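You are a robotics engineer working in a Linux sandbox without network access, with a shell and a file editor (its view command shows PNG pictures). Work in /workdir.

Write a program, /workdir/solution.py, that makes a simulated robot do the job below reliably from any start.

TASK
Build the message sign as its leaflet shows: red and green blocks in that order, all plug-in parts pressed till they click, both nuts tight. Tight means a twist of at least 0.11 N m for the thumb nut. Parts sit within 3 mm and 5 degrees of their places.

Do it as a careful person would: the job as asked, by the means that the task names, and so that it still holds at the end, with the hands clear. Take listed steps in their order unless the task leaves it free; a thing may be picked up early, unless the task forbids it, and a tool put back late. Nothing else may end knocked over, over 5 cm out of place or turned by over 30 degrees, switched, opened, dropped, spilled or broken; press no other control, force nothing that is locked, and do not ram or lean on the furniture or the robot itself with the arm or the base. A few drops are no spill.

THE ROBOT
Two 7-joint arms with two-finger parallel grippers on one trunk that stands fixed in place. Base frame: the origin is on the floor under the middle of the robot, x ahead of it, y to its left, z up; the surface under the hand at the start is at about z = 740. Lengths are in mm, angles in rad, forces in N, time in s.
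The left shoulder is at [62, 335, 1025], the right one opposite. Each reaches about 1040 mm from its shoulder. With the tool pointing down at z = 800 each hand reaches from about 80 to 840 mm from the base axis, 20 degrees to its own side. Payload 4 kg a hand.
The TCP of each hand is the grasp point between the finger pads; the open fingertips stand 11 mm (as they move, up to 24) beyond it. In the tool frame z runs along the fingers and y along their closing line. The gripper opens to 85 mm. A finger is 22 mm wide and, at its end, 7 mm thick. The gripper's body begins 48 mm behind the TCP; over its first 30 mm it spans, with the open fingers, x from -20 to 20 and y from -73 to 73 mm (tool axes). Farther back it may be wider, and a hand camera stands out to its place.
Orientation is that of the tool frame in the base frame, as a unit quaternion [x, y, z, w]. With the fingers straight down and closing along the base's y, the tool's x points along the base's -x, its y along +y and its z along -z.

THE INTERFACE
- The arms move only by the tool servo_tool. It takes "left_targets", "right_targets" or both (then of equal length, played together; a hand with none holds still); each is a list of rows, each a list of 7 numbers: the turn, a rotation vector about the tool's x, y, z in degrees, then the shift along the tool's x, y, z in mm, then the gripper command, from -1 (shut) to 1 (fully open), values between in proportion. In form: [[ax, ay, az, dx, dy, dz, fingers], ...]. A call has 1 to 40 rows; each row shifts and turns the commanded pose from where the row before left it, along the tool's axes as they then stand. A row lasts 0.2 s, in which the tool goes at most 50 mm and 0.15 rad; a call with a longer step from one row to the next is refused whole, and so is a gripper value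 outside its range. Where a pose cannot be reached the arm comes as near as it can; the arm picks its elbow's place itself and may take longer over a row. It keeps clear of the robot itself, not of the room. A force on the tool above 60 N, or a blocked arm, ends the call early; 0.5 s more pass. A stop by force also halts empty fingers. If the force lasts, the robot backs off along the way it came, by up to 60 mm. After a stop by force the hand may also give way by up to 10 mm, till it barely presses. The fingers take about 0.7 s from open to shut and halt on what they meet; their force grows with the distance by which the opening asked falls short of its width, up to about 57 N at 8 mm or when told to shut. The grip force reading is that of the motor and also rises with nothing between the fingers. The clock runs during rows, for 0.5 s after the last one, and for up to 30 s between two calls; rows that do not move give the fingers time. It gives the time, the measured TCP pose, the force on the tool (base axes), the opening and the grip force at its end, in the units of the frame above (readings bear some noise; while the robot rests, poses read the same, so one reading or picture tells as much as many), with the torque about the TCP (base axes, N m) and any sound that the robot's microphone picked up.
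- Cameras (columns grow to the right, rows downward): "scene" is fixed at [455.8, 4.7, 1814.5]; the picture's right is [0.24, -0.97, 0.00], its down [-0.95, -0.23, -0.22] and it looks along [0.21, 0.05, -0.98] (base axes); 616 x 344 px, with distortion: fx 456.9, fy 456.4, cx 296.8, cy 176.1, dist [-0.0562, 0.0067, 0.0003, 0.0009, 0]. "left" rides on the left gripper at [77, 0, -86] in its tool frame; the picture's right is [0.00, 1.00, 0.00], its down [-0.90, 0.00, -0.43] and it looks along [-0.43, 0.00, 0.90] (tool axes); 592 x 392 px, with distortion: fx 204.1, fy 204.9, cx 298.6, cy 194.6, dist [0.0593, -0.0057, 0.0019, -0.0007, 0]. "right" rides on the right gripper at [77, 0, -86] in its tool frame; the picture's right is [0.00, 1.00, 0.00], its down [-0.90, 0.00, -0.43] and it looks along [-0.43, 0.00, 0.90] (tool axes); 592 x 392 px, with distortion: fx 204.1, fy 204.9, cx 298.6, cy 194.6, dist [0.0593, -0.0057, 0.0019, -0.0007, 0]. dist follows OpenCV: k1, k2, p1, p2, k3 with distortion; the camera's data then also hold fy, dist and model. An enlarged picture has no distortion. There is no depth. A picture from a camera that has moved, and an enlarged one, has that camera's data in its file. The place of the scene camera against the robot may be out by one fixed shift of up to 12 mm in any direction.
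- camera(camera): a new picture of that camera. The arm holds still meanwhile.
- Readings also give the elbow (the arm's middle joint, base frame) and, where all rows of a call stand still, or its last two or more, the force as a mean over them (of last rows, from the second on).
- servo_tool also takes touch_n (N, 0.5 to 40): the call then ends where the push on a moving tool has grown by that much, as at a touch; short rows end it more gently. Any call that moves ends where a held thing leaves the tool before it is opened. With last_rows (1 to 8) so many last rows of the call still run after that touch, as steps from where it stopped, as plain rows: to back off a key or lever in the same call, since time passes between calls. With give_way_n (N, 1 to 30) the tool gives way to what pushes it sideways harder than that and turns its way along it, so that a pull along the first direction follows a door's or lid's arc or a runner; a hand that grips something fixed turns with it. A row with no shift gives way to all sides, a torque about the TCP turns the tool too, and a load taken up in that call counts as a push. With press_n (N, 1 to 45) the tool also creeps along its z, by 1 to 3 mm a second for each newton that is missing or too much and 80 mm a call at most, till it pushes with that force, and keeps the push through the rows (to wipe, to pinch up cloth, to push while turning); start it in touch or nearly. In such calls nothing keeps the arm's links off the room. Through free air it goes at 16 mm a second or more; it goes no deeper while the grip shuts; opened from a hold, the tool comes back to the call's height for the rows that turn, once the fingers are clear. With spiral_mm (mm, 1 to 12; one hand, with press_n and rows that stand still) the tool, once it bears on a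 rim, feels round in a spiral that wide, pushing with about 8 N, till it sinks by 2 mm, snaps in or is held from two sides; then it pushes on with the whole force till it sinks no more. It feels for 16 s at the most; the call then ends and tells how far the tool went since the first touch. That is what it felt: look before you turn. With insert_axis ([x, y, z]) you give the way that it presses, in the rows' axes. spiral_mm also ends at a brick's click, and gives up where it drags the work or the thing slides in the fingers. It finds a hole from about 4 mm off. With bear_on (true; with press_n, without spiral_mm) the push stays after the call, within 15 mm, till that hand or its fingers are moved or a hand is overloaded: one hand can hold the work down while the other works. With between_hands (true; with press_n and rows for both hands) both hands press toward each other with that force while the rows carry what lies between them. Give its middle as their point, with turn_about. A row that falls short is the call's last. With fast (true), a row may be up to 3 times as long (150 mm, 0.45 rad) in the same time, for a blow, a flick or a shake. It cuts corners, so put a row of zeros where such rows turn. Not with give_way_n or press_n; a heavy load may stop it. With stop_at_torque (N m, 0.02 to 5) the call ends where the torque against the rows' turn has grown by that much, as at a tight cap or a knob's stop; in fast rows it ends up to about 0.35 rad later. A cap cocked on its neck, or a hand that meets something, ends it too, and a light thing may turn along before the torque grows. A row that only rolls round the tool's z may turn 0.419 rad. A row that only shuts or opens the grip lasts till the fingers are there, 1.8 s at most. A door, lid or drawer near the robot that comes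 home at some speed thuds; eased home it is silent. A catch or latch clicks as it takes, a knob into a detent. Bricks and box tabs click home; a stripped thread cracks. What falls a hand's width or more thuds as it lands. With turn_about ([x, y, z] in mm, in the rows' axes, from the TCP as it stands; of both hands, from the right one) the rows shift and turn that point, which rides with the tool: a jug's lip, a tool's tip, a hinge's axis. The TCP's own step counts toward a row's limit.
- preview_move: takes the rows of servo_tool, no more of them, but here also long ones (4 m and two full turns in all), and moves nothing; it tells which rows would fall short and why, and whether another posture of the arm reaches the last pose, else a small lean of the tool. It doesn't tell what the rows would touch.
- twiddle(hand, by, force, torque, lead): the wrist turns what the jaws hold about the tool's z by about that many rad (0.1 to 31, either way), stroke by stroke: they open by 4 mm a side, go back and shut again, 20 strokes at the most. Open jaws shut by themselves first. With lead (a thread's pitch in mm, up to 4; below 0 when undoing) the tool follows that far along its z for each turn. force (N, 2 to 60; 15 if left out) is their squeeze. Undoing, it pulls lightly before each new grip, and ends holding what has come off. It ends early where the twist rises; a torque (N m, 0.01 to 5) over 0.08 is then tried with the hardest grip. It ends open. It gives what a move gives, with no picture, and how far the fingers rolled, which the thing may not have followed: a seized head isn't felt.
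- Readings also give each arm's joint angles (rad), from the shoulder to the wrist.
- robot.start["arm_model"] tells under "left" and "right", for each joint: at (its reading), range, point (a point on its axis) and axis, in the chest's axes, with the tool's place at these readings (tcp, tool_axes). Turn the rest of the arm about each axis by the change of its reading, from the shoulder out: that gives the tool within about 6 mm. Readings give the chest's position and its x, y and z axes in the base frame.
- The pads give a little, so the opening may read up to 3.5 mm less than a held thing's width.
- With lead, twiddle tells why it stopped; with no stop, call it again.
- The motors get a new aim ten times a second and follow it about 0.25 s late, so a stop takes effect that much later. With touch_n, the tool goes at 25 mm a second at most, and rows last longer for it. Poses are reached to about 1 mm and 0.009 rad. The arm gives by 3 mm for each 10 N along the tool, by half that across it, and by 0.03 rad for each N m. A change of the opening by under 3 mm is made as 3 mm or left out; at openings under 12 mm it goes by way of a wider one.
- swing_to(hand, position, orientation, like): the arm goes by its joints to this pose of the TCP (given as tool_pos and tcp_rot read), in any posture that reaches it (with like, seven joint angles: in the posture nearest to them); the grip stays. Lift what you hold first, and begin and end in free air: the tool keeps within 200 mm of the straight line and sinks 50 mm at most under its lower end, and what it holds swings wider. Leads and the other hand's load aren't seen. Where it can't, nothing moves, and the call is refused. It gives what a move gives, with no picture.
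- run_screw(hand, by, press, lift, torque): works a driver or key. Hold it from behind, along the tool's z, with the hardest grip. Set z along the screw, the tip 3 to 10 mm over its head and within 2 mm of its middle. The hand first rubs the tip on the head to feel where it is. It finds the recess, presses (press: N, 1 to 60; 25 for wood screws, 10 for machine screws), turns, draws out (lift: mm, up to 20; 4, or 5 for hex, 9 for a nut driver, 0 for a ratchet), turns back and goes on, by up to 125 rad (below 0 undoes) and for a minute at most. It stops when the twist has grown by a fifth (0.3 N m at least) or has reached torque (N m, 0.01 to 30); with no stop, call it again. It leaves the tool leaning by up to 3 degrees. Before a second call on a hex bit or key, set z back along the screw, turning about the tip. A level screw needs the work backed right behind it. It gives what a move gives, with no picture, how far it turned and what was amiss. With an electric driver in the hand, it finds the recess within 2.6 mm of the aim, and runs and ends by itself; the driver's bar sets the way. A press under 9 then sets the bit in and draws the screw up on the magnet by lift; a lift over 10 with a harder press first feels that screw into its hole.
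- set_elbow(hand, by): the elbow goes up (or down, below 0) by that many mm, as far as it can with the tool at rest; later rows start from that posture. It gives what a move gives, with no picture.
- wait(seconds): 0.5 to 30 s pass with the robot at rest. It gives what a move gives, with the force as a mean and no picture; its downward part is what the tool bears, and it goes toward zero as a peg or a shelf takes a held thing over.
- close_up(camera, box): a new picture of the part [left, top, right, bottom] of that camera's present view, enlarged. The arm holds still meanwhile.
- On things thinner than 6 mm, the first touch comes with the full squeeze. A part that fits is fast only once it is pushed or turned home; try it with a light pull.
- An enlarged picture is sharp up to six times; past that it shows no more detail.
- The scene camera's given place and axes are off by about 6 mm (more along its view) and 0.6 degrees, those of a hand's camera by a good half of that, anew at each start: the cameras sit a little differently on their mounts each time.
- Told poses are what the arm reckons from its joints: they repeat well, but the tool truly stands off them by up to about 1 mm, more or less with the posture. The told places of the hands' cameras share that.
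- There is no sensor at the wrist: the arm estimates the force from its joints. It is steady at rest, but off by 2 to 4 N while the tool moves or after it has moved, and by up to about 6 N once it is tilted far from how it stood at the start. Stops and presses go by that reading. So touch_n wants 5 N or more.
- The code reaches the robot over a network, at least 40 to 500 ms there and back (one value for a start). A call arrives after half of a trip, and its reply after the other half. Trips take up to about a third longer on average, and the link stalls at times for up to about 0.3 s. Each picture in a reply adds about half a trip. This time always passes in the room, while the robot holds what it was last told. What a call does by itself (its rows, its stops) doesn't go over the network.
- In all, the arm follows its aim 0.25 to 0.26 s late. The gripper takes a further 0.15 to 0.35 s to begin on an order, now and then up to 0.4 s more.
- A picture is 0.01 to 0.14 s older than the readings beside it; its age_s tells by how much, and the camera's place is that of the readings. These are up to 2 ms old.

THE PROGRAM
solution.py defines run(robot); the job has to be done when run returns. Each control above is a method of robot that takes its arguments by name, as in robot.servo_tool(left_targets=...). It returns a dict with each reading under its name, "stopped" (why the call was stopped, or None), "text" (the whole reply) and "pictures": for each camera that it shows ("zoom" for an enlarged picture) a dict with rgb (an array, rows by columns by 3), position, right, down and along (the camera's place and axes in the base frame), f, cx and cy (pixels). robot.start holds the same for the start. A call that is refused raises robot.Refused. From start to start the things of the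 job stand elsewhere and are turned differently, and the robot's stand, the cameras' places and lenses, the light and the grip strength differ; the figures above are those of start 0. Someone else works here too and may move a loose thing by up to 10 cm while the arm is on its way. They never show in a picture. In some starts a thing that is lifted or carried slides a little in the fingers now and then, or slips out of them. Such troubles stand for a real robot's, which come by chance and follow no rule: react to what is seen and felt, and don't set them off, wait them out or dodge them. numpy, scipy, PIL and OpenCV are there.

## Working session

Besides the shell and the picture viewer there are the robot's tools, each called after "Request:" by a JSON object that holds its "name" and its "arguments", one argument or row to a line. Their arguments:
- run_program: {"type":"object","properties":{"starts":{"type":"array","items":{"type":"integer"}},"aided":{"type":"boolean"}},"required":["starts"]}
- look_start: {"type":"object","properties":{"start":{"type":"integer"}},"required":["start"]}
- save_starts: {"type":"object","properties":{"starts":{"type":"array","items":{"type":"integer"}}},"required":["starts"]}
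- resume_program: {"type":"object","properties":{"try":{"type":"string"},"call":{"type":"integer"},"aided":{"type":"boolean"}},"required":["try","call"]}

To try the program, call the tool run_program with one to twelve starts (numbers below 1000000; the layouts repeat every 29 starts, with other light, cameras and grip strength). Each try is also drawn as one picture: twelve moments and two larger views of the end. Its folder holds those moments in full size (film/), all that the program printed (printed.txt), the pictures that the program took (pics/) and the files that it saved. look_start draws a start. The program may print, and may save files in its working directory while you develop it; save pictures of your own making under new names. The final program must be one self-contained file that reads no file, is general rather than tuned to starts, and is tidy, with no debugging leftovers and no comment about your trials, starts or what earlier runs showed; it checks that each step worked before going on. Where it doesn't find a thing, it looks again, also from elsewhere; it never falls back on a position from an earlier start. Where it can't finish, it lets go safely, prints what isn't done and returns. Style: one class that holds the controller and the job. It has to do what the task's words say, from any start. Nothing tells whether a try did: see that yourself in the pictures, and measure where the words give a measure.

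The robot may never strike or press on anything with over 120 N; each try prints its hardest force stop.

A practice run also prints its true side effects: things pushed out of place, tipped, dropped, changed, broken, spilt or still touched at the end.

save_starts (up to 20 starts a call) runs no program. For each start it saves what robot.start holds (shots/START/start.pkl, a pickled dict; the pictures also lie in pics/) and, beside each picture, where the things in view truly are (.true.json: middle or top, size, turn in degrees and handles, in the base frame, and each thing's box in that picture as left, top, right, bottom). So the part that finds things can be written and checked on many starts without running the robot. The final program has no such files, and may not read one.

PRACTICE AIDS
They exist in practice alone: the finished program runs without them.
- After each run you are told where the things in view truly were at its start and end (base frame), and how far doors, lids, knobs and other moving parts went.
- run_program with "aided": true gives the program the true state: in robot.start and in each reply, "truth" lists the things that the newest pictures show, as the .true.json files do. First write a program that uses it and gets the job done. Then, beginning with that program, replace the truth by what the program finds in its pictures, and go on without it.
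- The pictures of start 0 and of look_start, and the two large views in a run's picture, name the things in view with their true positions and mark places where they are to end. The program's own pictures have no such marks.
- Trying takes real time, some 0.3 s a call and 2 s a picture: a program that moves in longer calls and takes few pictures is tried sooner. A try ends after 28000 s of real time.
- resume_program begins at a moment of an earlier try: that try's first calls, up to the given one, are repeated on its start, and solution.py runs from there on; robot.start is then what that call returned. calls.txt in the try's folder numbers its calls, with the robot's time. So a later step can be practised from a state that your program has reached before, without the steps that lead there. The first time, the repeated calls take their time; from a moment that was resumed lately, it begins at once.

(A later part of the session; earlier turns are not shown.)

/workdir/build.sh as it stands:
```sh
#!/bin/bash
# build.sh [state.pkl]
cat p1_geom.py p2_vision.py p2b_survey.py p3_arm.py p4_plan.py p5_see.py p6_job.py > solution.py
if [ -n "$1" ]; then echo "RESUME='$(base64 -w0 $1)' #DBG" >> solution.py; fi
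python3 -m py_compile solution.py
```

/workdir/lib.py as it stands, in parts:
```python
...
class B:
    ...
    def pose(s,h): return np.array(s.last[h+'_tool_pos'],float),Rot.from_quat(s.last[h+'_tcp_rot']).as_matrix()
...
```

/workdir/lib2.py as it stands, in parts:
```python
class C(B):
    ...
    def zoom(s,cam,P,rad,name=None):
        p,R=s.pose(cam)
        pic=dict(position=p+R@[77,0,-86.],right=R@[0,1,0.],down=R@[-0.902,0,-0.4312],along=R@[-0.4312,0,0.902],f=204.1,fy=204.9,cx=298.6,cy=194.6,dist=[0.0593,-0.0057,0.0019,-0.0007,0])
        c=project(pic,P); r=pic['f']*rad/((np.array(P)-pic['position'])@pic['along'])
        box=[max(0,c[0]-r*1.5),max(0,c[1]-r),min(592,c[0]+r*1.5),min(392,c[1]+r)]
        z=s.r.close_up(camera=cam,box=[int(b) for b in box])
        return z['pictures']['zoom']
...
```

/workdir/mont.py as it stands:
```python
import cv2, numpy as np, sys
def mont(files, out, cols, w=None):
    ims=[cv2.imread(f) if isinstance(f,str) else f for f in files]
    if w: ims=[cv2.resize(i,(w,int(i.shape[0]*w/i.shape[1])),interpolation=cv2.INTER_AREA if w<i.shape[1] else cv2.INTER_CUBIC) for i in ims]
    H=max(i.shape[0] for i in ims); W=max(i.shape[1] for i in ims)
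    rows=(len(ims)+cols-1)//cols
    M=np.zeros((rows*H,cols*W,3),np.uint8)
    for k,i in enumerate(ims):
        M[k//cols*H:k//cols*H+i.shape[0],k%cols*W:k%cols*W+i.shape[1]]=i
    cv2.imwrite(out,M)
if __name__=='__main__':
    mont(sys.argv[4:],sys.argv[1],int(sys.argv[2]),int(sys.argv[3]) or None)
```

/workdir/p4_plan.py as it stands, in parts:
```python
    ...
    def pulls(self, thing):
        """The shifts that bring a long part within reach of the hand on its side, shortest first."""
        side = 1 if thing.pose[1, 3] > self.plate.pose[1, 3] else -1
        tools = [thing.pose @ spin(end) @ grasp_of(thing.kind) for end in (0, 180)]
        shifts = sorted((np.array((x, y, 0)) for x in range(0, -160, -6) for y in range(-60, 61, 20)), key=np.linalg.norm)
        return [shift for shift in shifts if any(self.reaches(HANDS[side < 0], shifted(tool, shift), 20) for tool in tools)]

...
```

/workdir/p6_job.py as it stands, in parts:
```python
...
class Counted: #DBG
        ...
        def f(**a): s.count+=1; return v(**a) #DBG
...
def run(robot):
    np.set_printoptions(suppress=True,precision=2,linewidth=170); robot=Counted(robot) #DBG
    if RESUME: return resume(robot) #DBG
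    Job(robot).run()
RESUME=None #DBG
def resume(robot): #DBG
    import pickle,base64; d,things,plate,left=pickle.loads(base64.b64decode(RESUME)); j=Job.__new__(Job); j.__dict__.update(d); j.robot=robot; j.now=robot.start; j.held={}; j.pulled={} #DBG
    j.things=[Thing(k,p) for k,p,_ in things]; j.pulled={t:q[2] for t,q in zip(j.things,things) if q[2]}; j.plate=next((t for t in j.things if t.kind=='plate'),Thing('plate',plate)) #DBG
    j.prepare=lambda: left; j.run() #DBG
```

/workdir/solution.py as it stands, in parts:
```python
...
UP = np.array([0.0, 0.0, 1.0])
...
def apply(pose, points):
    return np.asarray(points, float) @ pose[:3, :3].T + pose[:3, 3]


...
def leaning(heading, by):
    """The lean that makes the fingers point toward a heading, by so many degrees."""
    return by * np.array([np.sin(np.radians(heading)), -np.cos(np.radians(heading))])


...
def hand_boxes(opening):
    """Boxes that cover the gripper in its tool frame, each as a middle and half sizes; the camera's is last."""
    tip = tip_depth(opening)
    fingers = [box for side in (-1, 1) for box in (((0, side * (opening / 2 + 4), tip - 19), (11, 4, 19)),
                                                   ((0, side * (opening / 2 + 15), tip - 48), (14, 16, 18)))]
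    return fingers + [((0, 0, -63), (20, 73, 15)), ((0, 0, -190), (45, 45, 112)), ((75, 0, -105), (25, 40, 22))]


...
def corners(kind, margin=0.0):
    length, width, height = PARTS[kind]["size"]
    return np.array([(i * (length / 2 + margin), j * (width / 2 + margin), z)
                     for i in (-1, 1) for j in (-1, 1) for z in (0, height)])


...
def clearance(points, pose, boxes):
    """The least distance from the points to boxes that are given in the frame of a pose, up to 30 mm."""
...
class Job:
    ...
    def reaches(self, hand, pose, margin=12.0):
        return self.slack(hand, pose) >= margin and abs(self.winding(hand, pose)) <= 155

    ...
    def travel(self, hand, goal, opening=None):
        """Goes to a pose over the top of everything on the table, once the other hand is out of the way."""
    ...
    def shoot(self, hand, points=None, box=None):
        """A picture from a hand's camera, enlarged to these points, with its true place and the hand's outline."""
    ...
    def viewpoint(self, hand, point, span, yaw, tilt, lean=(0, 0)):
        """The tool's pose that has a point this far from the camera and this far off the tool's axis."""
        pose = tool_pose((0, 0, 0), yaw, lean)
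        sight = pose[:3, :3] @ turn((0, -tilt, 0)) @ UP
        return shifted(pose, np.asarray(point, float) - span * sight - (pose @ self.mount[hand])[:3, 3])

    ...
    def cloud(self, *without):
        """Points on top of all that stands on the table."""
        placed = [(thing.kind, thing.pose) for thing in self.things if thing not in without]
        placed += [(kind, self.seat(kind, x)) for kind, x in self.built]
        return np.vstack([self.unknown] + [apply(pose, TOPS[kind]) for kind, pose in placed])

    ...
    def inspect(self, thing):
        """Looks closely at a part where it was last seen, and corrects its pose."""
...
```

View /workdir/tmp/m.png

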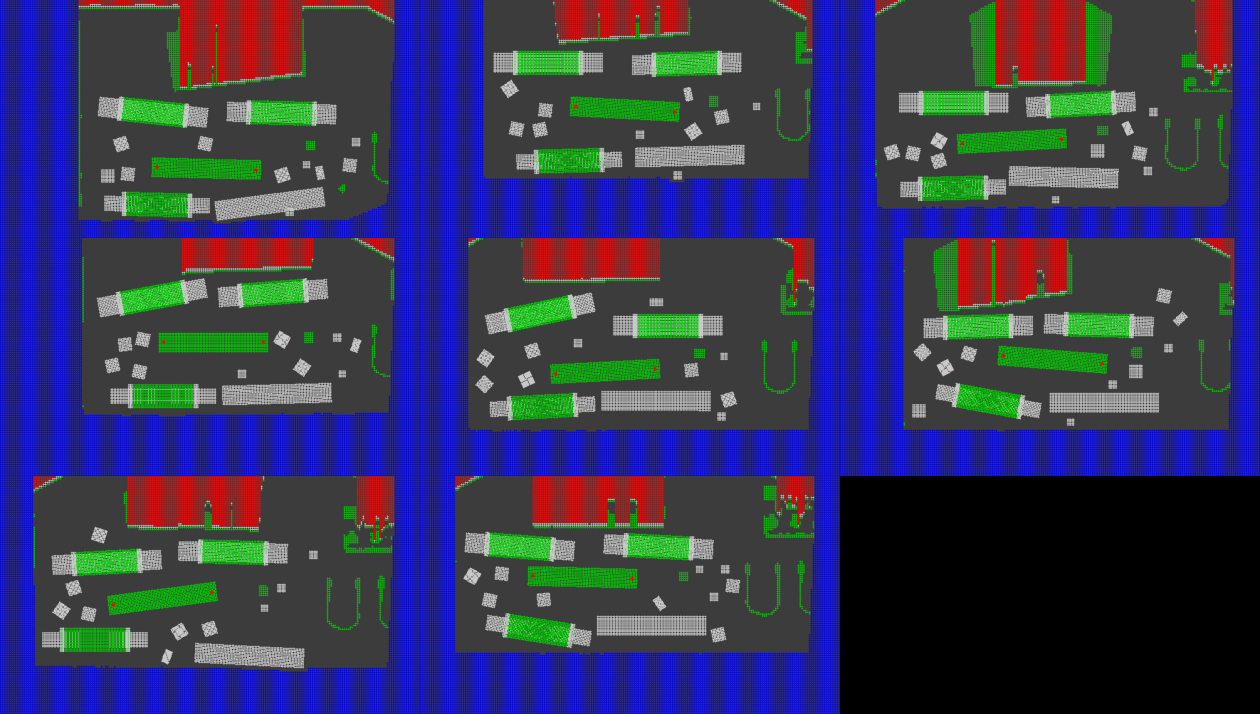

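Request:
{"name": "run_program", "arguments": {
  "starts": [6,0]
}}

```text
start 6: the program crashed; ended at 39 s after 20 calls; force stops 0; side effects: none; picture: runs/015_start6/film.png
truly, at the start (base frame, mm): sign back plate middle [538.0, -100.0, 764.0], turned -85.0 degrees; driver board middle [423.0, 68.0, 758.0], turned -81.0 degrees; sign surround middle [394.0, -294.0, 752.0], turned -97.0 degrees; sign window middle [748.0, 109.0, 755.0], turned -94.0 degrees; sign bezel middle [678.0, -285.0, 756.0], turned -88.0 degrees; green dot matrix block middle [521.0, 174.0, 747.0], turned -32.0 degrees; red dot matrix block middle [560.0, 288.0, 747.0], turned -139.0 degrees; red dot matrix block middle [570.0, -424.0, 747.0], turned -108.0 degrees; green dot matrix block middle [497.0, -402.0, 747.0], turned 121.0 degrees; red dot matrix block middle [658.0, 92.0, 747.0], turned 11.0 degrees; red dot matrix block middle [413.0, 323.0, 747.0], turned -49.0 degrees; controller card middle [658.0, -59.0, 747.0], turned -145.0 degrees; buzzer middle [610.0, -277.0, 748.0], turned -124.0 degrees; thumb nut middle [599.0, -486.0, 747.0], turned -8.0 degrees; thumb nut middle [408.0, -507.0, 747.0], turned -18.0 degrees; parts rest middle [423.0, 68.0, 747.0], turned -81.0 degrees
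truly, at the end (base frame, mm): sign back plate middle [538.0, -100.0, 764.0], turned -85.0 degrees; driver board middle [423.0, 68.0, 758.0], turned -81.0 degrees; sign surround middle [394.0, -294.0, 752.0], turned -97.0 degrees; sign window middle [748.0, 109.0, 755.0], turned -94.0 degrees; sign bezel middle [678.0, -285.0, 756.0], turned -88.0 degrees; green dot matrix block middle [521.0, 174.0, 747.0], turned -32.0 degrees; red dot matrix block middle [560.0, 288.0, 747.0], turned -139.0 degrees; red dot matrix block middle [570.0, -424.0, 747.0], turned -108.0 degrees; green dot matrix block middle [497.0, -402.0, 747.0], turned 121.0 degrees; red dot matrix block middle [658.0, 92.0, 747.0], turned 11.0 degrees; red dot matrix block middle [413.0, 323.0, 747.0], turned -49.0 degrees; controller card middle [658.0, -59.0, 747.0], turned -145.0 degrees; buzzer middle [610.0, -277.0, 748.0], turned -124.0 degrees; thumb nut middle [599.0, -486.0, 747.0], turned -8.0 degrees; thumb nut middle [408.0, -507.0, 747.0], turned -18.0 degrees; power lead middle [519.0, -625.0, 743.0]
stock [('surround', 392, -298, 82), ('plate', 532, -104, 94), ('board', 416, 66, 99), ('rest', 416, 66, 99), ('bezel', 674, -294, 92), ('rest', 674, -294, 92), ('window', 744, 106, 86), ('rest', 744, 106, 86), ('red', 557, 290, 42), ('green', 517, 176, 60), ('card', 654, -64, 36), ('buzzer', 606, -282, 0), ('nut', 594, -490, 0)]
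Traceback (most recent call last):
  File "solution.py", line 1340, in run
    Job(robot).run()
    ~~~~~~~~~~~~~~^^
  File "solution.py", line 1305, in run
    left = self.prepare()
  File "solution.py", line 1276, in prepare
    order = self.read_leaflet(self.take_stock(views, [*NAMES]))
  File "solution.py", line 883, in read_leaflet
    hand = HANDS[middle + aside < 0]
           ~~~~~^^^^^^^^^^^^^^^^^^^^
TypeError: tuple indices must be integers or slices, not numpy.bool

start 0: the program crashed; ended at 42 s after 20 calls; force stops 0; side effects: none; picture: runs/015_start0/film.png
truly, at the start (base frame, mm): sign back plate middle [665.0, -13.0, 764.0], turned -83.0 degrees; driver board middle [503.0, 236.0, 758.0], turned -92.0 degrees; sign surround middle [488.0, -163.0, 752.0], turned -90.0 degrees; sign window middle [791.0, 254.0, 755.0], turned -100.0 degrees; sign bezel middle [784.0, -171.0, 756.0], turned -90.0 degrees; green dot matrix block middle [595.0, 409.0, 747.0], turned 109.0 degrees; red dot matrix block middle [676.0, 381.0, 747.0], turned -37.0 degrees; red dot matrix block middle [570.0, -224.0, 747.0], turned -148.0 degrees; green dot matrix block middle [603.0, -322.0, 747.0], turned -35.0 degrees; red dot matrix block middle [600.0, 216.0, 747.0], turned -115.0 degrees; red dot matrix block middle [631.0, 282.0, 747.0], turned -91.0 degrees; controller card middle [543.0, -418.0, 747.0], turned 74.0 degrees; buzzer middle [548.0, -4.0, 748.0], turned 95.0 degrees; thumb nut middle [854.0, -69.0, 747.0], turned 180.0 degrees; thumb nut middle [692.0, -428.0, 747.0], turned -108.0 degrees; parts rest middle [503.0, 236.0, 747.0], turned -92.0 degrees
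truly, at the end (base frame, mm): sign back plate middle [665.0, -13.0, 764.0], turned -83.0 degrees; driver board middle [503.0, 236.0, 758.0], turned -92.0 degrees; sign surround middle [488.0, -163.0, 752.0], turned -90.0 degrees; sign window middle [791.0, 254.0, 755.0], turned -100.0 degrees; sign bezel middle [784.0, -171.0, 756.0], turned -90.0 degrees; green dot matrix block middle [595.0, 409.0, 747.0], turned 109.0 degrees; red dot matrix block middle [676.0, 381.0, 747.0], turned -37.0 degrees; red dot matrix block middle [570.0, -224.0, 747.0], turned -148.0 degrees; green dot matrix block middle [603.0, -322.0, 747.0], turned -35.0 degrees; red dot matrix block middle [600.0, 216.0, 747.0], turned -115.0 degrees; red dot matrix block middle [631.0, 282.0, 747.0], turned -91.0 degrees; controller card middle [543.0, -418.0, 747.0], turned 74.0 degrees; buzzer middle [548.0, -4.0, 748.0], turned 95.0 degrees; thumb nut middle [854.0, -69.0, 747.0], turned 180.0 degrees; thumb nut middle [692.0, -428.0, 747.0], turned -108.0 degrees; power lead middle [619.0, -525.0, 743.0]
stock [('surround', 489, -158, 90), ('plate', 664, -11, 96), ('board', 502, 236, 88), ('rest', 502, 236, 88), ('bezel', 782, -168, 90), ('rest', 782, -168, 90), ('window', 792, 254, 80), ('rest', 792, 254, 80), ('red', 569, -220, 30), ('green', 601, -318, 54), ('card', 541, -414, 72), ('buzzer', 548, -6, 0), ('nut', 692, -424, 0)]
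Traceback (most recent call last):
  File "solution.py", line 1340, in run
    Job(robot).run()
    ~~~~~~~~~~~~~~^^
  File "solution.py", line 1305, in run
    left = self.prepare()
  File "solution.py", line 1276, in prepare
    order = self.read_leaflet(self.take_stock(views, [*NAMES]))
  File "solution.py", line 883, in read_leaflet
    hand = HANDS[middle + aside < 0]
           ~~~~~^^^^^^^^^^^^^^^^^^^^
TypeError: tuple indices must be integers or slices, not numpy.bool
```

```bash
cd /workdir && sed -i 's/hand = HANDS\[middle + aside < 0\]/hand = "left" if middle + aside > 0 else "right"/' p5_see.py && python3 - <<'E'
s=open('p4_plan.py').read()
s=s.replace('''side = 1 if thing.pose[1, 3] > self.plate.pose[1, 3] else -1''','''hand = "left" if thing.pose[1, 3] > self.plate.pose[1, 3] else "right"''').replace("HANDS[side < 0]","hand")
open('p4_plan.py','w').write(s)
s=open('p6_job.py').read()
s=s.replace('''    if RESUME: return resume(robot) #DBG
''','''    if RESUME: return resume(robot) #DBG
''')
open('p6_job.py','w').write(s)
E
./build.sh; python3 -m pyflakes solution.py 2>&1 | head
```

```text
python3.13: No module named pyflakes
```

Request:
{"name": "run_program", "arguments": {
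  "starts": [6]
}}

```text
start 6: the program ran to its end; ended at 1272 s after 822 calls; force stops 0; side effects: none; picture: runs/016_start6/film.png
truly, at the start (base frame, mm): sign back plate middle [538.0, -100.0, 764.0], turned -85.0 degrees; driver board middle [423.0, 68.0, 758.0], turned -81.0 degrees; sign surround middle [394.0, -294.0, 752.0], turned -97.0 degrees; sign window middle [748.0, 109.0, 755.0], turned -94.0 degrees; sign bezel middle [678.0, -285.0, 756.0], turned -88.0 degrees; green dot matrix block middle [521.0, 174.0, 747.0], turned -32.0 degrees; red dot matrix block middle [560.0, 288.0, 747.0], turned -139.0 degrees; red dot matrix block middle [570.0, -424.0, 747.0], turned -108.0 degrees; green dot matrix block middle [497.0, -402.0, 747.0], turned 121.0 degrees; red dot matrix block middle [658.0, 92.0, 747.0], turned 11.0 degrees; red dot matrix block middle [413.0, 323.0, 747.0], turned -49.0 degrees; controller card middle [658.0, -59.0, 747.0], turned -145.0 degrees; buzzer middle [610.0, -277.0, 748.0], turned -124.0 degrees; thumb nut middle [599.0, -486.0, 747.0], turned -8.0 degrees; thumb nut middle [408.0, -507.0, 747.0], turned -18.0 degrees; parts rest middle [423.0, 68.0, 747.0], turned -81.0 degrees
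truly, at the end (base frame, mm): sign back plate middle [538.0, -100.0, 764.0], turned -85.0 degrees; driver board middle [537.0, -100.0, 756.0], turned -85.0 degrees; sign surround middle [394.0, -294.0, 752.0], turned -97.0 degrees; sign window middle [748.0, 109.0, 755.0], turned -94.0 degrees; sign bezel middle [678.0, -285.0, 756.0], turned -88.0 degrees; green dot matrix block middle [528.0, -3.0, 762.0], turned -85.0 degrees; red dot matrix block middle [535.0, -80.0, 762.0], turned 95.0 degrees; red dot matrix block middle [542.0, -158.0, 762.0], turned -85.0 degrees; green dot matrix block middle [539.0, -119.0, 762.0], turned -85.0 degrees; red dot matrix block middle [532.0, -42.0, 762.0], turned -85.0 degrees; red dot matrix block middle [546.0, -196.0, 762.0], turned -85.0 degrees; controller card middle [555.0, -245.0, 766.0], turned 85.0 degrees; buzzer middle [525.0, 32.0, 762.0], turned -29.0 degrees; thumb nut middle [599.0, -486.0, 747.0], turned -8.0 degrees; thumb nut middle [408.0, -507.0, 747.0], turned -18.0 degrees; power lead middle [519.0, -625.0, 743.0]
 card right 7.42 [-0.1 -1.3 -0.3] [0.6  0.19] [] False
  held 0.75 [ 0.42 -0.    0.55] [ 0.03 -0.25  0.08]
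  sign 0.99 [536.86 -99.91 739.16] 95.27 [0.11 0.29 0.39]
lower card right 7.52 [-0.4 -0.1 -1.9] [0.27 0.1 ] [] False
  held 0.74 [ 0.85 -0.    0.77] [-0.03 -0.57  0.02]
  sign 0.99 [536.73 -99.72 739.02] 95.25 [0.11 0.29 0.38]
   settle [0.57 0.67 0.27] [ 0.03 -0.09  0.02]
lower card right 8.17 [-0.3 -1.   0.2] [0.27 0.47] [] False
  held 0.79 [ 1.14 -0.    1.24] [-0.03 -1.42 -0.02]
  sign 0.99 [ 536.91 -100.02  739.14] 95.24 [0.11 0.29 0.38]
lower card right 9.47 [-0.4 -0.8  0.9] [ 0.35 -0.02] [] False
Looking again: the controller card does not go in.
stock [('rest', 422, 66, 99), ('rest', 676, -284, 92), ('rest', 749, 109, 86), ('surround', 396, -296, 82), ('bezel', 676, -284, 92), ('window', 749, 109, 86), ('card', 617, 0, 0), ('nut', 600, -486, 0), ('nut', 414, -508, 0)]
  locate card 0.78 0.96 [617.2   0.4 740. ] 0.02
  locate card 0.7 0.74 [616.9   0.3 740.1] 0.07
pick card right 9.8 0 [ 0.2 -0.  -0.4] None
  held 0.75 [ 0.62 -0.    0.24] [ 0.02 -0.39  0.04]
  sign 1.0 [536.9  -99.87 739.12] 95.26 [0.11 0.29 0.38]
lower card right 7.9 [ 0.9 -0.6 -0.7] [0.08 0.06] [] False
  held 0.75 [ 0.87 -0.    0.68] [ 0.02 -1.49  0.06]
  sign 1.0 [537.06 -99.76 739.14] 95.24 [0.11 0.28 0.38]
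lower card right 8.46 [-0.1 -1.4  0.2] [0.27 0.52] [] False
  held 0.79 [ 1.4  -0.    1.47] [-0.06 -1.28 -0.01]
  sign 0.99 [536.93 -99.78 739.2 ] 95.26 [0.11 0.29 0.38]
lower card right 9.07 [-0.6 -1.4  0.4] [-0.03 -0.11] [] False
  held 0.78 [0.73 0.   0.85] [ 0.03 -0.85  0.11]
  sign 0.99 [537.03 -99.74 739.3 ] 95.24 [0.12 0.29 0.38]
   settle [-0.61  0.87 -0.19] [0.11 0.04 0.06]
   settle [0.09 0.37 0.01] [0.1  0.37 0.14]
   settle [-0.71  0.17 -0.09] [-0.13  0.11  0.06]
lower card right 10.21 [0.5 0.3 0.3] [-0.31  0.67] [] False
SHORT right stopped in row 1 (right hand): the held thing left the tool; the commanded pose is now the measured one [-0.39  0.29 -0.89] 0.3408503570029947 218.07451819995526 ['stopped in row 1 (right hand): the held thing left the tool; the commanded pose is now the measured one']
Looking again: the controller card slipped.
stock [('rest', 422, 66, 99), ('rest', 676, -284, 92), ('rest', 749, 109, 86), ('surround', 396, -296, 82), ('bezel', 676, -284, 92), ('window', 749, 109, 86), ('nut', 600, -486, 0), ('nut', 412, -510, 0)]
Stopped: no controller card is in sight. Not done: controller card, surround, window, bezel, thumb nut, thumb nut.
```

```bash
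cd /workdir && cut -c1-150 runs/016_start6/printed.txt | head -135 | grep -v "^stock"
```

```text
Blocks from left to right: green, red, red, green, red, red
calib right 8 [  -2.75    3.59    2.91   -0.07   -0.36    0.06  569.77 -423.99   71.76] 0.35 0.12
calib few 3
calib left 8 [  1.72   0.06   2.26  -0.06   0.36  -0.22 658.55  91.73  11.01] 0.51 0.16
== step plate 0 t 166 call 80
  locate plate 0.76 0.96 [537.7 -99.9 739.8] 95.16
== step board 0 t 191 call 82
  locate board 0.9 0.97 [423.6  68.3 753.8] 98.55
  locate board 0.82 0.89 [423.6  68.3 753.8] -81.45
  locate board 0.91 0.98 [422.6  68.4 754. ] 98.52
pick board right 9.7 0 [ 0.2 -0.4 -0.3] None
  held 0.96 [-0.37 -0.36 -0.6 ] [0.02 0.01 0.21]
  sign 0.99 [537.18 -99.9  739.98] 95.23 [0.27 0.47 0.69]
   settle [0.31 0.52 0.41] [-0.1   0.1  -0.24]
lower board right -0.39 [ 0.  -0.4  0. ] [0.21 0.32] [] False
  CHECK board 0.99 [ 0.78 -0.01 -0.41] [0.84 0.07 0.14]
== step green 96 t 232 call 106
  locate green 0.07 0.15 [541.3 198.2 740. ] 60.3
  locate green 0.08 0.15 [541.2 198.1 740. ] 60.34
  locate green 0.08 0.17 [540.4 197.8 740. ] 57.93
Looking again: the green block is not where it was seen.
  locate green 0.73 1.0 [535.4 234.  740.1] 60.45
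  label [0.98 0.32]
  locate green 0.84 1.0 [535.  234.1 740.1] -29.57
pick green left 5.5 0 [ 0.2 -0.3 -0.2] None
  held 1.0 [ 0.29 -0.23 -0.06] [ 0.04 -0.18 -0.04]
  sign 1.0 [537.74 -99.17 739.8 ] 95.27 [0.18 0.19 0.42]
   settle [ 0.28 -0.73 -0.54] [-0.02  0.11 -0.05]
   settle [ 0.58 -0.43  0.16] [ 0.15 -0.04 -0.05]
   settle [-0.22 -0.93  0.16] [-0.25 -0.14 -0.05]
lower green left 1.96 [-1.8 -0.6  1.2] [ 0.18 -0.13] [] False
  press 25 False [-8.8  5.6 25.9]
  press 45 True [-14.6  10.8  45.8]
  CHECK green 1.0 [-0.36 -0.51 -0.29] [-0.   -0.15 -0.07]
== step red 58 t 326 call 168
  locate red 0.8 1.0 [658.5  91.8 740.1] 11.0
  label [0.31 0.99]
  locate red 0.86 1.0 [658.5  91.9 740.1] -169.0
pick red left 9.8 0 [-0.4 -0.   0.1] None
  held 1.0 [-0.52 -0.21 -0.66] [ 0.07  0.39 -0.  ]
  sign 1.0 [ 538.18 -100.09  739.74] 95.21 [0.17 0.11 0.4 ]
lower red left 2.01 [-2.9  1.8  3.6] [-0.05 -0.27] [] False
  press 25 False [-9.   7.6 24. ]
  press 45 True [-15.2  13.8  44.8]
  CHECK red 1.0 [ 0.03  0.02 -0.22] [ 0.02 -0.1  -0.02]
== step red 19 t 363 call 197
  locate red 0.81 1.0 [560.7 288.6 740.2] 41.2
  label [0.33 0.99]
  locate red 0.87 1.0 [560.8 288.6 740.1] -138.78
pick red left 9.7 0 [-0.6 -0.2 -0.5] None
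  held 0.9 [-4.39 -0.21 -4.55] [ 0.18 -0.06 -0.01]
  sign 0.99 [538.08 -99.99 739.66] 95.19 [0.16 0.07 0.31]
lower red left 6.59 [-3.1  2.4  0.3] [ 0.31 -0.04] [] False
  held 0.9 [-0.7  -0.   -0.71] [-0.04  0.56  0.03]
  sign 0.99 [ 538.41 -100.28  739.74] 95.16 [0.17 0.06 0.34]
   settle [-0.14 -1.03  0.65] [ 0.09 -0.19  0.05]
   settle [ 0.36 -0.73 -0.05] [-0.25  0.12  0.05]
lower red left 5.75 [-0.8  0.6  1.7] [ 0.46 -0.33] [] False
  held 0.9 [-0.07 -0.01 -0.04] [0.07 0.11 0.  ]
  sign 0.96 [ 538.41 -100.29  739.84] 95.14 [0.17 0.06 0.33]
lower red left 5.4 [-3.   1.5  0.8] [ 0.51 -0.11] [] False
  held 0.9 [0.04 0.02 0.06] [ 0.03 -0.04 -0.01]
  sign 0.98 [ 538.15 -100.38  739.78] 95.16 [0.17 0.06 0.32]
lower red left 5.51 [-0.9  0.7  0.9] [-0.12 -0.13] [] False
  held 0.9 [-0.07  0.   -0.07] [-0.03  0.06  0.01]
  sign 0.97 [ 538.22 -100.31  739.83] 95.18 [0.16 0.06 0.33]
   settle [ 0.63 -0.25  0.49] [-0.05 -0.19  0.04]
lower red left 5.49 [-1.1  0.2  0.3] [-0.17 -0.55] [] False
Looking again: the red block does not go in.
  locate red 0.82 1.0 [625.1  20.1 740. ] 89.78
  label [0.33 1.01]
  locate red 0.86 1.0 [625.2  20.1 740.2] 179.77
pick red left 9.8 0 [ 0.2 -0.3  0.7] None
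  held 1.0 [-0.31 -0.18 -0.46] [ 0.18  0.38 -0.03]
  sign 0.99 [ 538.28 -100.34  739.69] 95.16 [0.17 0.06 0.31]
lower red left 1.83 [-1.1  1.1  1.8] [-0.15 -0.2 ] [] False
  press 25 False [-8.2  8.3 25.6]
  press 45 True [-13.9  13.9  44.5]
  CHECK red 1.0 [ 0.28  0.12 -0.21] [ 0.03 -0.09  0.05]
== step green -19 t 530 call 316
  locate green 0.68 1.0 [ 496.7 -401.8  740.1] 30.86
  label [0.92 0.26]
  locate green 0.81 1.0 [ 496.5 -401.7  740.1] -59.11
pick green right 9.7 0 [-0.1  0.  -0.2] None
SHORT right stopped in row 8 (right hand): the held thing left the tool; the commanded pose is now the measured one [ -28.99 -165.73    0.18] 98.12767
Looking again: the green block slipped.
  locate green 0.78 1.0 [ 509.7 -329.1  740.1] 74.13
  label [0.97 0.32]
  locate green 0.79 1.0 [ 510.2 -329.4  740. ] -15.86
pick green right 9.9 0 [ 0.3  0.4 -0.3] None
  held 1.0 [-0.13 -0.32  0.28] [0.19 0.04 0.09]
  sign 1.0 [537.85 -99.91 739.98] 95.19 [0.1  0.07 0.4 ]
lower green right 2.01 [-0.4 -0.1  0. ] [ 0.24 -0.33] [] False
  press 25 False [-6.  -3.9 25.1]
  press 45 True [-12.9  -7.6  45. ]
  CHECK green 1.0 [-0.02  0.15 -0.19] [ 0.09  0.27 -0.05]
== step red -58 t 648 call 384
  locate red 0.83 1.0 [ 570.  -423.8  740.2] 71.76
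  label [0.24 0.94]
  locate red 0.85 1.0 [ 569.7 -424.   740.2] -108.25
pick red right 9.5 0 [ 0.4 -0.1 -0.4] None
  held 1.0 [ 0.26 -0.28 -0.08] [ 0.28 -0.01  0.01]
  sign 0.98 [537.45 -99.86 739.92] 95.12 [0.1  0.11 0.42]
lower red right 2.15 [-0.2 -2.   1.2] [ 0.1  -0.23] [] False
  press 25 True [-5.2 -4.6 24.7]
  CHECK red 1.0 [-0.1   0.52 -0.17] [0.06 0.26 0.1 ]
== step red -96 t 683 call 412
  locate red 0.8 1.0 [413.4 322.9 740.3] 41.24
  label [0.95 0.31]
  locate red 0.85 1.0 [413.6 322.8 740.1] -48.74
pick red left 9.7 0 [-0.2  0.2  0.1] None
  locate red 0.81 1.0 [620.2  20.8 740.1] -89.71
  label [1.03 0.28]
  locate red 0.84 1.0 [620.   21.1 740.1] -89.67
pick red right 9.6 0 [ 0.6 -0.2  0.5] None
  held 1.0 [-0.4  -0.33 -0.47] [-0.11  0.23  0.18]
  sign 1.0 [536.83 -99.69 739.94] 95.17 [0.1  0.18 0.41]
lower red right 2.25 [ 0.2 -0.1  0.3] [ 0.41 -0.4 ] [] False
  press 25 False [-5.7 -2.9 24. ]
  press 45 True [-11.9  -8.2  44.9]
  CHECK red 1.0 [-0.39 -0.35 -0.04] [0.06 0.28 0.03]
== step buzzer 132 t 768 call 467
  locate buzzer 0.86 0.95 [ 609.8 -277.1  740.1] 0.0
  locate buzzer 0.85 0.99 [ 609.7 -277.   740.2] 0.0
pick buzzer right 10.0 0 [ 0.  -0.6 -0.4] None
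  held 0.98 [ 0.54 -0.29  0.41] [ 0.55 -1.46 -0.  ]
  sign 1.0 [537.07 -99.25 739.95] 95.19 [0.2  0.38 0.43]
lower buzzer right 2.57 [0.8 0.  1. ] [0.36 0.15] [] False
  press 25 True [-6.5 -6.9 25.6]
```

```bash
cd /workdir && cut -c1-150 runs/016_start6/printed.txt | sed -n 136,160p | grep -v "^stock"; grep -n "close_up" runs/016_start6/calls.txt | sed -n '/49[0-9]\|5[0-4][0-9]/p' | cut -c1-100 | head -20; sed -n 1,3p runs/016_start6/calls.txt | cut -c1-200
```

```text
  CHECK buzzer 1.0 [ 0.35 -0.09  0.61] [ 0.12 -1.09 -0.  ]
== step card -132 t 801 call 493
  locate card 0.62 0.88 [657.8 -58.5 739.9] 35.28
  locate card 0.65 0.74 [658.  -58.5 740.1] 35.23
pick card right 9.9 0 [ 0.4  0.2 -0.6] None
  held 0.6 [ 0.68 -0.   -0.03] [ 0.03 -0.72  0.08]
  sign 0.99 [537.08 -99.73 739.11] 95.24 [0.13 0.3  0.41]
lower card right 6.88 [ 0.1 -0.9  0.6] [0.68 0.15] [] False
  held 0.75 [ 0.36 -0.    0.36] [-0.01 -0.32 -0.01]
  sign 1.0 [536.89 -99.57 738.83] 95.26 [0.12 0.3  0.39]
lower card right 7.99 [ 0.2 -0.8 -0.6] [0.31 0.09] [] False
  held 0.78 [ 0.76 -0.    0.63] [ 0.02 -1.41  0.06]
  sign 0.99 [536.95 -99.94 738.74] 95.3 [0.11 0.29 0.38]
lower card right 8.35 [ 0.2 -0.3  0.2] [0.27 0.09] [] False
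  held 0.79 [ 1.25 -0.    1.2 ] [ 0.03 -1.05  0.05]
  sign 0.99 [ 536.84 -100.16  738.87] 95.27 [0.12 0.29 0.38]
lower card right 9.51 [ 0.8  0.4 -0.3] [ 0.6  -0.18] [] False
  held 0.79 [ 0.46 -0.    0.74] [-0.03 -0.03 -0.03]
  sign 0.99 [ 536.79 -100.01  739.01] 95.29 [0.12 0.3  0.39]
lower card right 9.92 [-0.7 -0.6  1. ] [ 0.43 -0.2 ] [] False
Looking again: the controller card does not go in.
  locate card 0.76 0.94 [617.1   0.3 739.9] 0.0
  locate card 0.65 0.76 [616.9   0.3 740.2] -0.06
pick card right 9.8 0 [0.4 0.1 0.5] None
291:291 495.1 s close_up
295:295 499.9 s close_up
303:303 514.1 s close_up
316:316 530.4 s close_up
323:323 543.1 s close_up
327:327 548.0 s close_up
493:493 801.5 s close_up
496:496 805.4 s close_up
499:499 809.0 s close_up
507:507 819.0 s close_up
516:516 827.7 s close_up
525:525 836.6 s close_up
534:534 845.5 s close_up
543:543 854.1 s close_up
1 7.5 s servo_tool
2 8.7 s swing_to
3 16.2 s servo_tool
```

```bash
cd /workdir && ls runs/016_start6/pics | grep -E "^(49|50|51)"; P=runs/016_start6/pics; python3 mont.py tmp/m.png 3 430 $P/496_zoom.png $P/499_zoom.png $P/507_zoom.png $P/516_zoom.png $P/534_zoom.png $P/543_zoom.png
```

```text
497_zoom.json
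497_zoom.png
511_zoom.json
511_zoom.png
514_zoom.json
514_zoom.png
517_zoom.json
517_zoom.png[ WARN:0@0.021] global loadsave.cpp:275 findDecoder imread_('runs/016_start6/pics/496_zoom.png'): can't open/read file: check file path/integrity
[ WARN:0@0.021] global loadsave.cpp:275 findDecoder imread_('runs/016_start6/pics/499_zoom.png'): can't open/read file: check file path/integrity
[ WARN:0@0.021] global loadsave.cpp:275 findDecoder imread_('runs/016_start6/pics/507_zoom.png'): can't open/read file: check file path/integrity
[ WARN:0@0.021] global loadsave.cpp:275 findDecoder imread_('runs/016_start6/pics/516_zoom.png'): can't open/read file: check file path/integrity
[ WARN:0@0.021] global loadsave.cpp:275 findDecoder imread_('runs/016_start6/pics/534_zoom.png'): can't open/read file: check file path/integrity
[ WARN:0@0.021] global loadsave.cpp:275 findDecoder imread_('runs/016_start6/pics/543_zoom.png'): can't open/read file: check file path/integrity
Traceback (most recent call last):
  File "/workdir/mont.py", line 12, in <module>
    mont(sys.argv[4:],sys.argv[1],int(sys.argv[2]),int(sys.argv[3]) or None)
    ~~~~^^^^^^^^^^^^^^^^^^^^^^^^^^^^^^^^^^^^^^^^^^^^^^^^^^^^^^^^^^^^^^^^^^^^
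  File "/workdir/mont.py", line 4, in mont
    if w: ims=[cv2.resize(i,(w,int(i.shape[0]*w/i.shape[1])),interpolation=cv2.INTER_AREA if w<i.shape[1] else cv2.INTER_CUBIC) for i in ims]
                                   ^^^^^^^
AttributeError: 'NoneType' object has no attribute 'shape'
```

View /workdir/tmp/m.png

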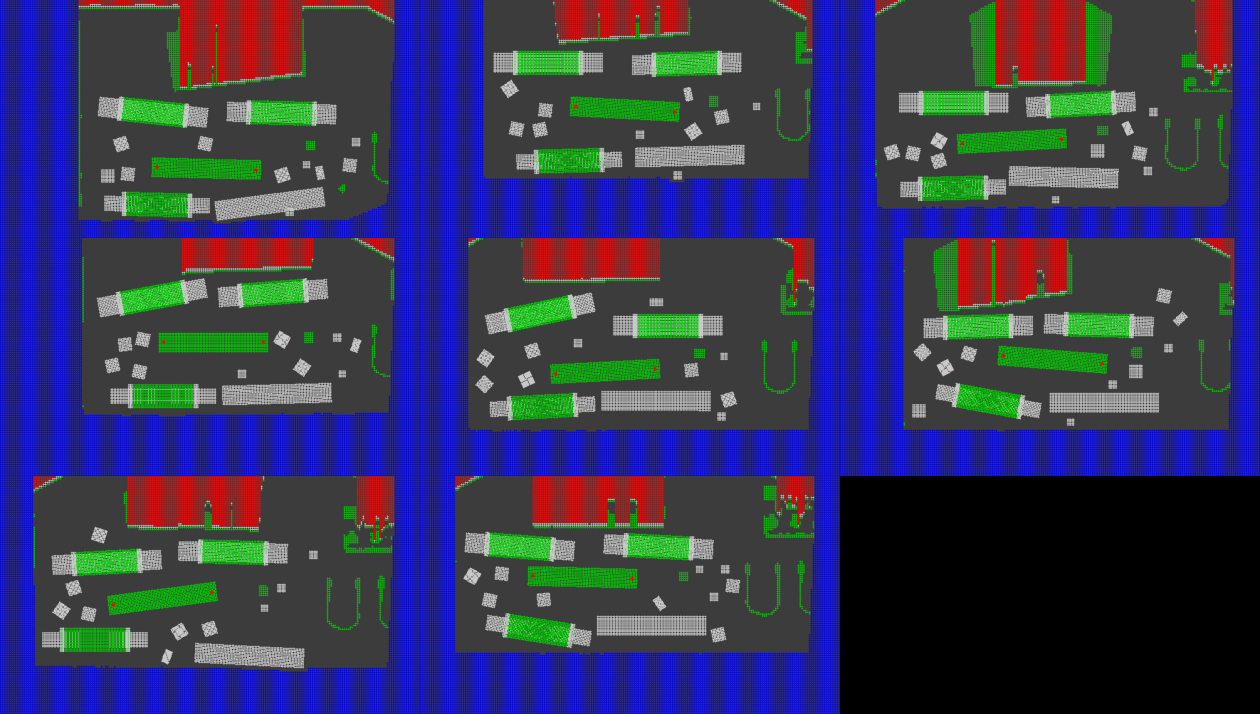

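```bash
cd /workdir && cat > pic.py <<'E'
import glob,sys
def pics(run):
    calls=[int(l.split()[0]) for l in open(run+'/calls.txt') if 'close_up' in l]
    fs=sorted(glob.glob(run+'/pics/*zoom.png'),key=lambda f:int(f.split('/')[-1].split('_')[0]))
    return dict(zip(calls,fs)) if len(calls)==len(fs) else (print('MISMATCH',len(calls),len(fs)),dict(zip(calls[::-1],fs[::-1])))[1]
if __name__=='__main__':
    from mont import mont
    P=pics(sys.argv[1]); a,b=int(sys.argv[2]),int(sys.argv[3]); ks=sorted(k for k in P if a<=k<=b); print(ks)
    n=int(sys.argv[4]) if sys.argv[4:] else 3
    mont([P[k] for k in ks],'tmp/m.png',n,1290//n)
E
python3 pic.py runs/016_start6 496 543; ls runs/016_start6/pics | wc -l; ls runs/016_start6/pics | tail -4
```

```text
[496, 499, 507, 516, 525, 534, 543]
316
871_zoom.json
871_zoom.png
873_zoom.json
873_zoom.png
```

View /workdir/tmp/m.png

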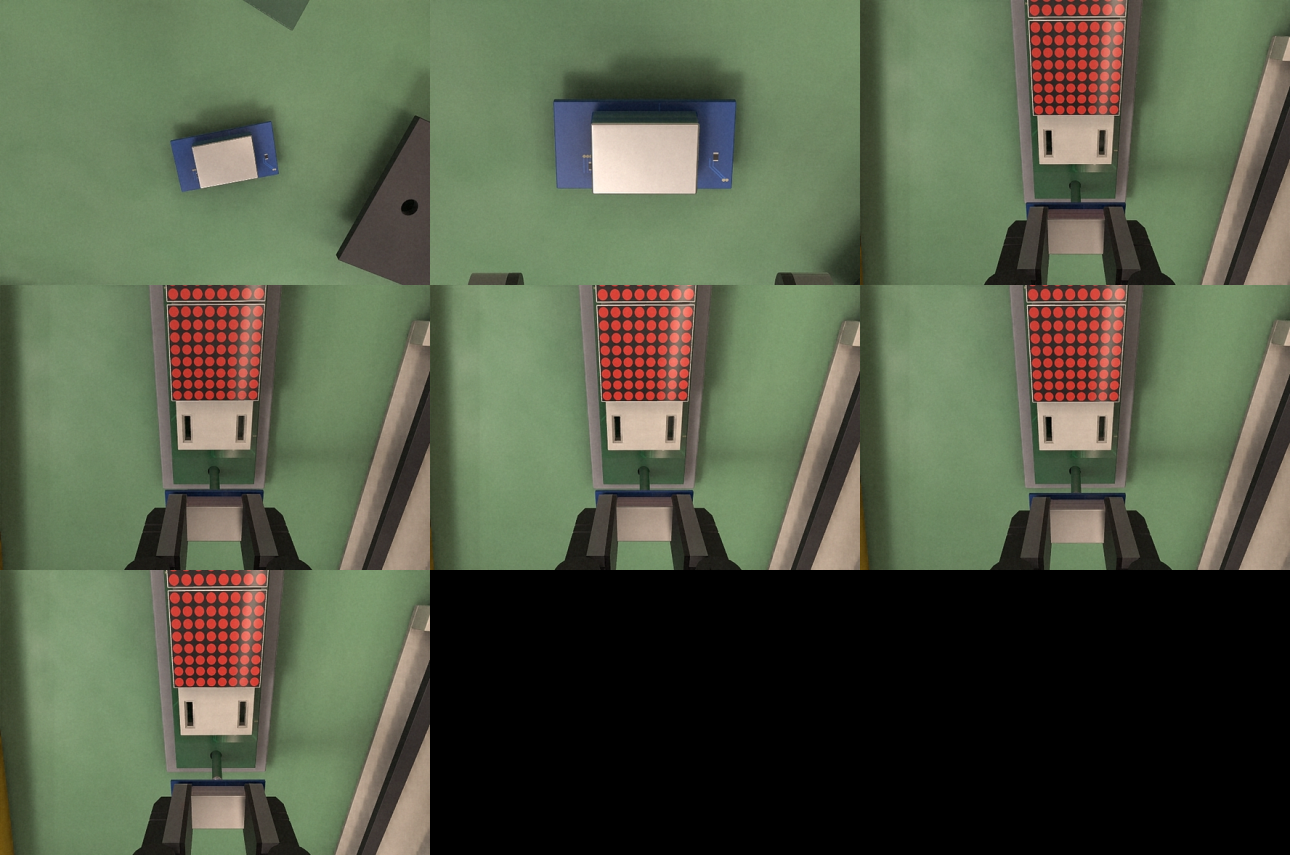

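```bash
cd /workdir && ls runs/016_start6/*.pkl | tr '\n' ' '; ./build.sh runs/016_start6/state_493.pkl && cat >> solution.py <<'E'
def test(self):
    card=[t for t in self.things if t.kind=='card'][0]; self.inspect(card); print(card.pose)
    for hand,heading in (('right',35),('right',-55),('left',-55),('right',125),('left',-145)):
        for lean in (62,50):
            p=self.viewpoint(hand,card.pose[:3,3]+5*UP,200,180+heading,0,leaning(heading,lean))
            if self.reaches(hand,p) and clearance(self.cloud(),p,hand_boxes(85))>8:
                self.travel(hand,p,85); self.shoot(hand,apply(card.pose,corners('card',8))); print(hand,heading,lean); break
Job.run=test
E
```

```text
runs/016_start6/state_106.pkl runs/016_start6/state_168.pkl runs/016_start6/state_197.pkl runs/016_start6/state_316.pkl runs/016_start6/state_384.pkl runs/016_start6/state_412.pkl runs/016_start6/state_467.pkl runs/016_start6/state_493.pkl runs/016_start6/state_80.pkl runs/016_start6/state_82.pkl 
```

Request:
{"name": "resume_program", "arguments": {
  "try": "016_start6",
  "call": 493
}}

```text
start 6: the program ran to its end; ended at 806 s after 3 calls; force stops 0; side effects: none; picture: runs/017_start6/film.png
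truly, at the start (base frame, mm): sign back plate middle [538.0, -100.0, 764.0], turned -85.0 degrees; driver board middle [423.0, 68.0, 758.0], turned -81.0 degrees; sign surround middle [394.0, -294.0, 752.0], turned -97.0 degrees; sign window middle [748.0, 109.0, 755.0], turned -94.0 degrees; sign bezel middle [678.0, -285.0, 756.0], turned -88.0 degrees; green dot matrix block middle [521.0, 174.0, 747.0], turned -32.0 degrees; red dot matrix block middle [560.0, 288.0, 747.0], turned -139.0 degrees; red dot matrix block middle [570.0, -424.0, 747.0], turned -108.0 degrees; green dot matrix block middle [497.0, -402.0, 747.0], turned 121.0 degrees; red dot matrix block middle [658.0, 92.0, 747.0], turned 11.0 degrees; red dot matrix block middle [413.0, 323.0, 747.0], turned -49.0 degrees; controller card middle [658.0, -59.0, 747.0], turned -145.0 degrees; buzzer middle [610.0, -277.0, 748.0], turned -124.0 degrees; thumb nut middle [599.0, -486.0, 747.0], turned -8.0 degrees; thumb nut middle [408.0, -507.0, 747.0], turned -18.0 degrees; parts rest middle [423.0, 68.0, 747.0], turned -81.0 degrees
truly, at the end (base frame, mm): sign back plate middle [538.0, -100.0, 764.0], turned -85.0 degrees; driver board middle [537.0, -100.0, 756.0], turned -85.0 degrees; sign surround middle [394.0, -294.0, 752.0], turned -97.0 degrees; sign window middle [748.0, 109.0, 755.0], turned -94.0 degrees; sign bezel middle [678.0, -285.0, 756.0], turned -88.0 degrees; green dot matrix block middle [528.0, -3.0, 762.0], turned -85.0 degrees; red dot matrix block middle [536.0, -80.0, 762.0], turned 95.0 degrees; red dot matrix block middle [543.0, -158.0, 762.0], turned -85.0 degrees; green dot matrix block middle [539.0, -119.0, 762.0], turned -85.0 degrees; red dot matrix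 block middle [532.0, -42.0, 762.0], turned -85.0 degrees; red dot matrix block middle [546.0, -196.0, 762.0], turned -85.0 degrees; controller card middle [658.0, -59.0, 747.0], turned -145.0 degrees; buzzer middle [525.0, 32.0, 762.0], turned -29.0 degrees; thumb nut middle [599.0, -486.0, 747.0], turned -8.0 degrees; thumb nut middle [408.0, -507.0, 747.0], turned -18.0 degrees; parts rest middle [748.0, 109.0, 747.0], turned -94.0 degrees
  locate card 0.62 0.88 [657.9 -58.5 739.9] 35.26
[[  0.82  -0.58   0.   657.91]
 [  0.58   0.82   0.   -58.45]
 [  0.     0.     1.   740.  ]
 [  0.     0.     0.     1.  ]]
```

```bash
cd /workdir && ./build.sh runs/016_start6/state_493.pkl && cat >> solution.py <<'E'
def test(self):
    card=[t for t in self.things if t.kind=='card'][0]; self.inspect(card)
    for hand,heading in (('right',35),('left',-55),('right',80),('left',-100),('right',-10)):
        for lean,roll in ((68,90),(68,-90),(60,90),(60,-90)):
            p=self.viewpoint(hand,card.pose[:3,3]+5*UP,260,180+heading+roll,0,leaning(heading,lean))
            if self.reaches(hand,p) and clearance(self.cloud(),p,hand_boxes(85))>8 and p[2,3]>810:
                self.travel(hand,p,85); self.shoot(hand,apply(card.pose,corners('card',8))); print(hand,heading,lean); break
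Job.run=test
E
```

```text
(no output)
```

Request:
{"name": "resume_program", "arguments": {
  "try": "016_start6",
  "call": 493
}}

```text
start 6: the program ran to its end; ended at 860 s after 23 calls; force stops 0; side effects: none; picture: runs/018_start6/film.png
truly, at the start (base frame, mm): sign back plate middle [538.0, -100.0, 764.0], turned -85.0 degrees; driver board middle [423.0, 68.0, 758.0], turned -81.0 degrees; sign surround middle [394.0, -294.0, 752.0], turned -97.0 degrees; sign window middle [748.0, 109.0, 755.0], turned -94.0 degrees; sign bezel middle [678.0, -285.0, 756.0], turned -88.0 degrees; green dot matrix block middle [521.0, 174.0, 747.0], turned -32.0 degrees; red dot matrix block middle [560.0, 288.0, 747.0], turned -139.0 degrees; red dot matrix block middle [570.0, -424.0, 747.0], turned -108.0 degrees; green dot matrix block middle [497.0, -402.0, 747.0], turned 121.0 degrees; red dot matrix block middle [658.0, 92.0, 747.0], turned 11.0 degrees; red dot matrix block middle [413.0, 323.0, 747.0], turned -49.0 degrees; controller card middle [658.0, -59.0, 747.0], turned -145.0 degrees; buzzer middle [610.0, -277.0, 748.0], turned -124.0 degrees; thumb nut middle [599.0, -486.0, 747.0], turned -8.0 degrees; thumb nut middle [408.0, -507.0, 747.0], turned -18.0 degrees; parts rest middle [423.0, 68.0, 747.0], turned -81.0 degrees
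truly, at the end (base frame, mm): sign back plate middle [537.0, -146.0, 764.0], turned -87.0 degrees; driver board middle [537.0, -146.0, 756.0], turned -87.0 degrees; sign surround middle [394.0, -294.0, 752.0], turned -97.0 degrees; sign window middle [748.0, 109.0, 755.0], turned -94.0 degrees; sign bezel middle [678.0, -285.0, 756.0], turned -88.0 degrees; green dot matrix block middle [532.0, -49.0, 762.0], turned -87.0 degrees; red dot matrix block middle [536.0, -126.0, 762.0], turned 93.0 degrees; red dot matrix block middle [540.0, -204.0, 762.0], turned -87.0 degrees; green dot matrix block middle [538.0, -165.0, 762.0], turned -87.0 degrees; red dot matrix block middle [534.0, -87.0, 762.0], turned -87.0 degrees; red dot matrix block middle [542.0, -242.0, 762.0], turned -87.0 degrees; controller card middle [658.0, -59.0, 747.0], turned -145.0 degrees; buzzer middle [530.0, -14.0, 762.0], turned -31.0 degrees; thumb nut middle [599.0, -486.0, 747.0], turned -8.0 degrees; thumb nut middle [408.0, -507.0, 747.0], turned -18.0 degrees; parts rest middle [423.0, 68.0, 747.0], turned -81.0 degrees
  locate card 0.65 0.9 [657.9 -58.4 739.9] 35.28
right 35 60
SHORT right  [  2.19   1.35 -36.03] 0.41791957169971333 500.00387617460115 []
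SHORT right  [  62.79  430.59 -152.89] 66.93689390755819 231.01064743661817 []
left -55 68
left -100 60
right -10 60
```

```bash
cd /workdir && python3 mont.py tmp/m.png 3 430 $(ls runs/018_start6/pics/*zoom.png)
```

```text
(no output)
```

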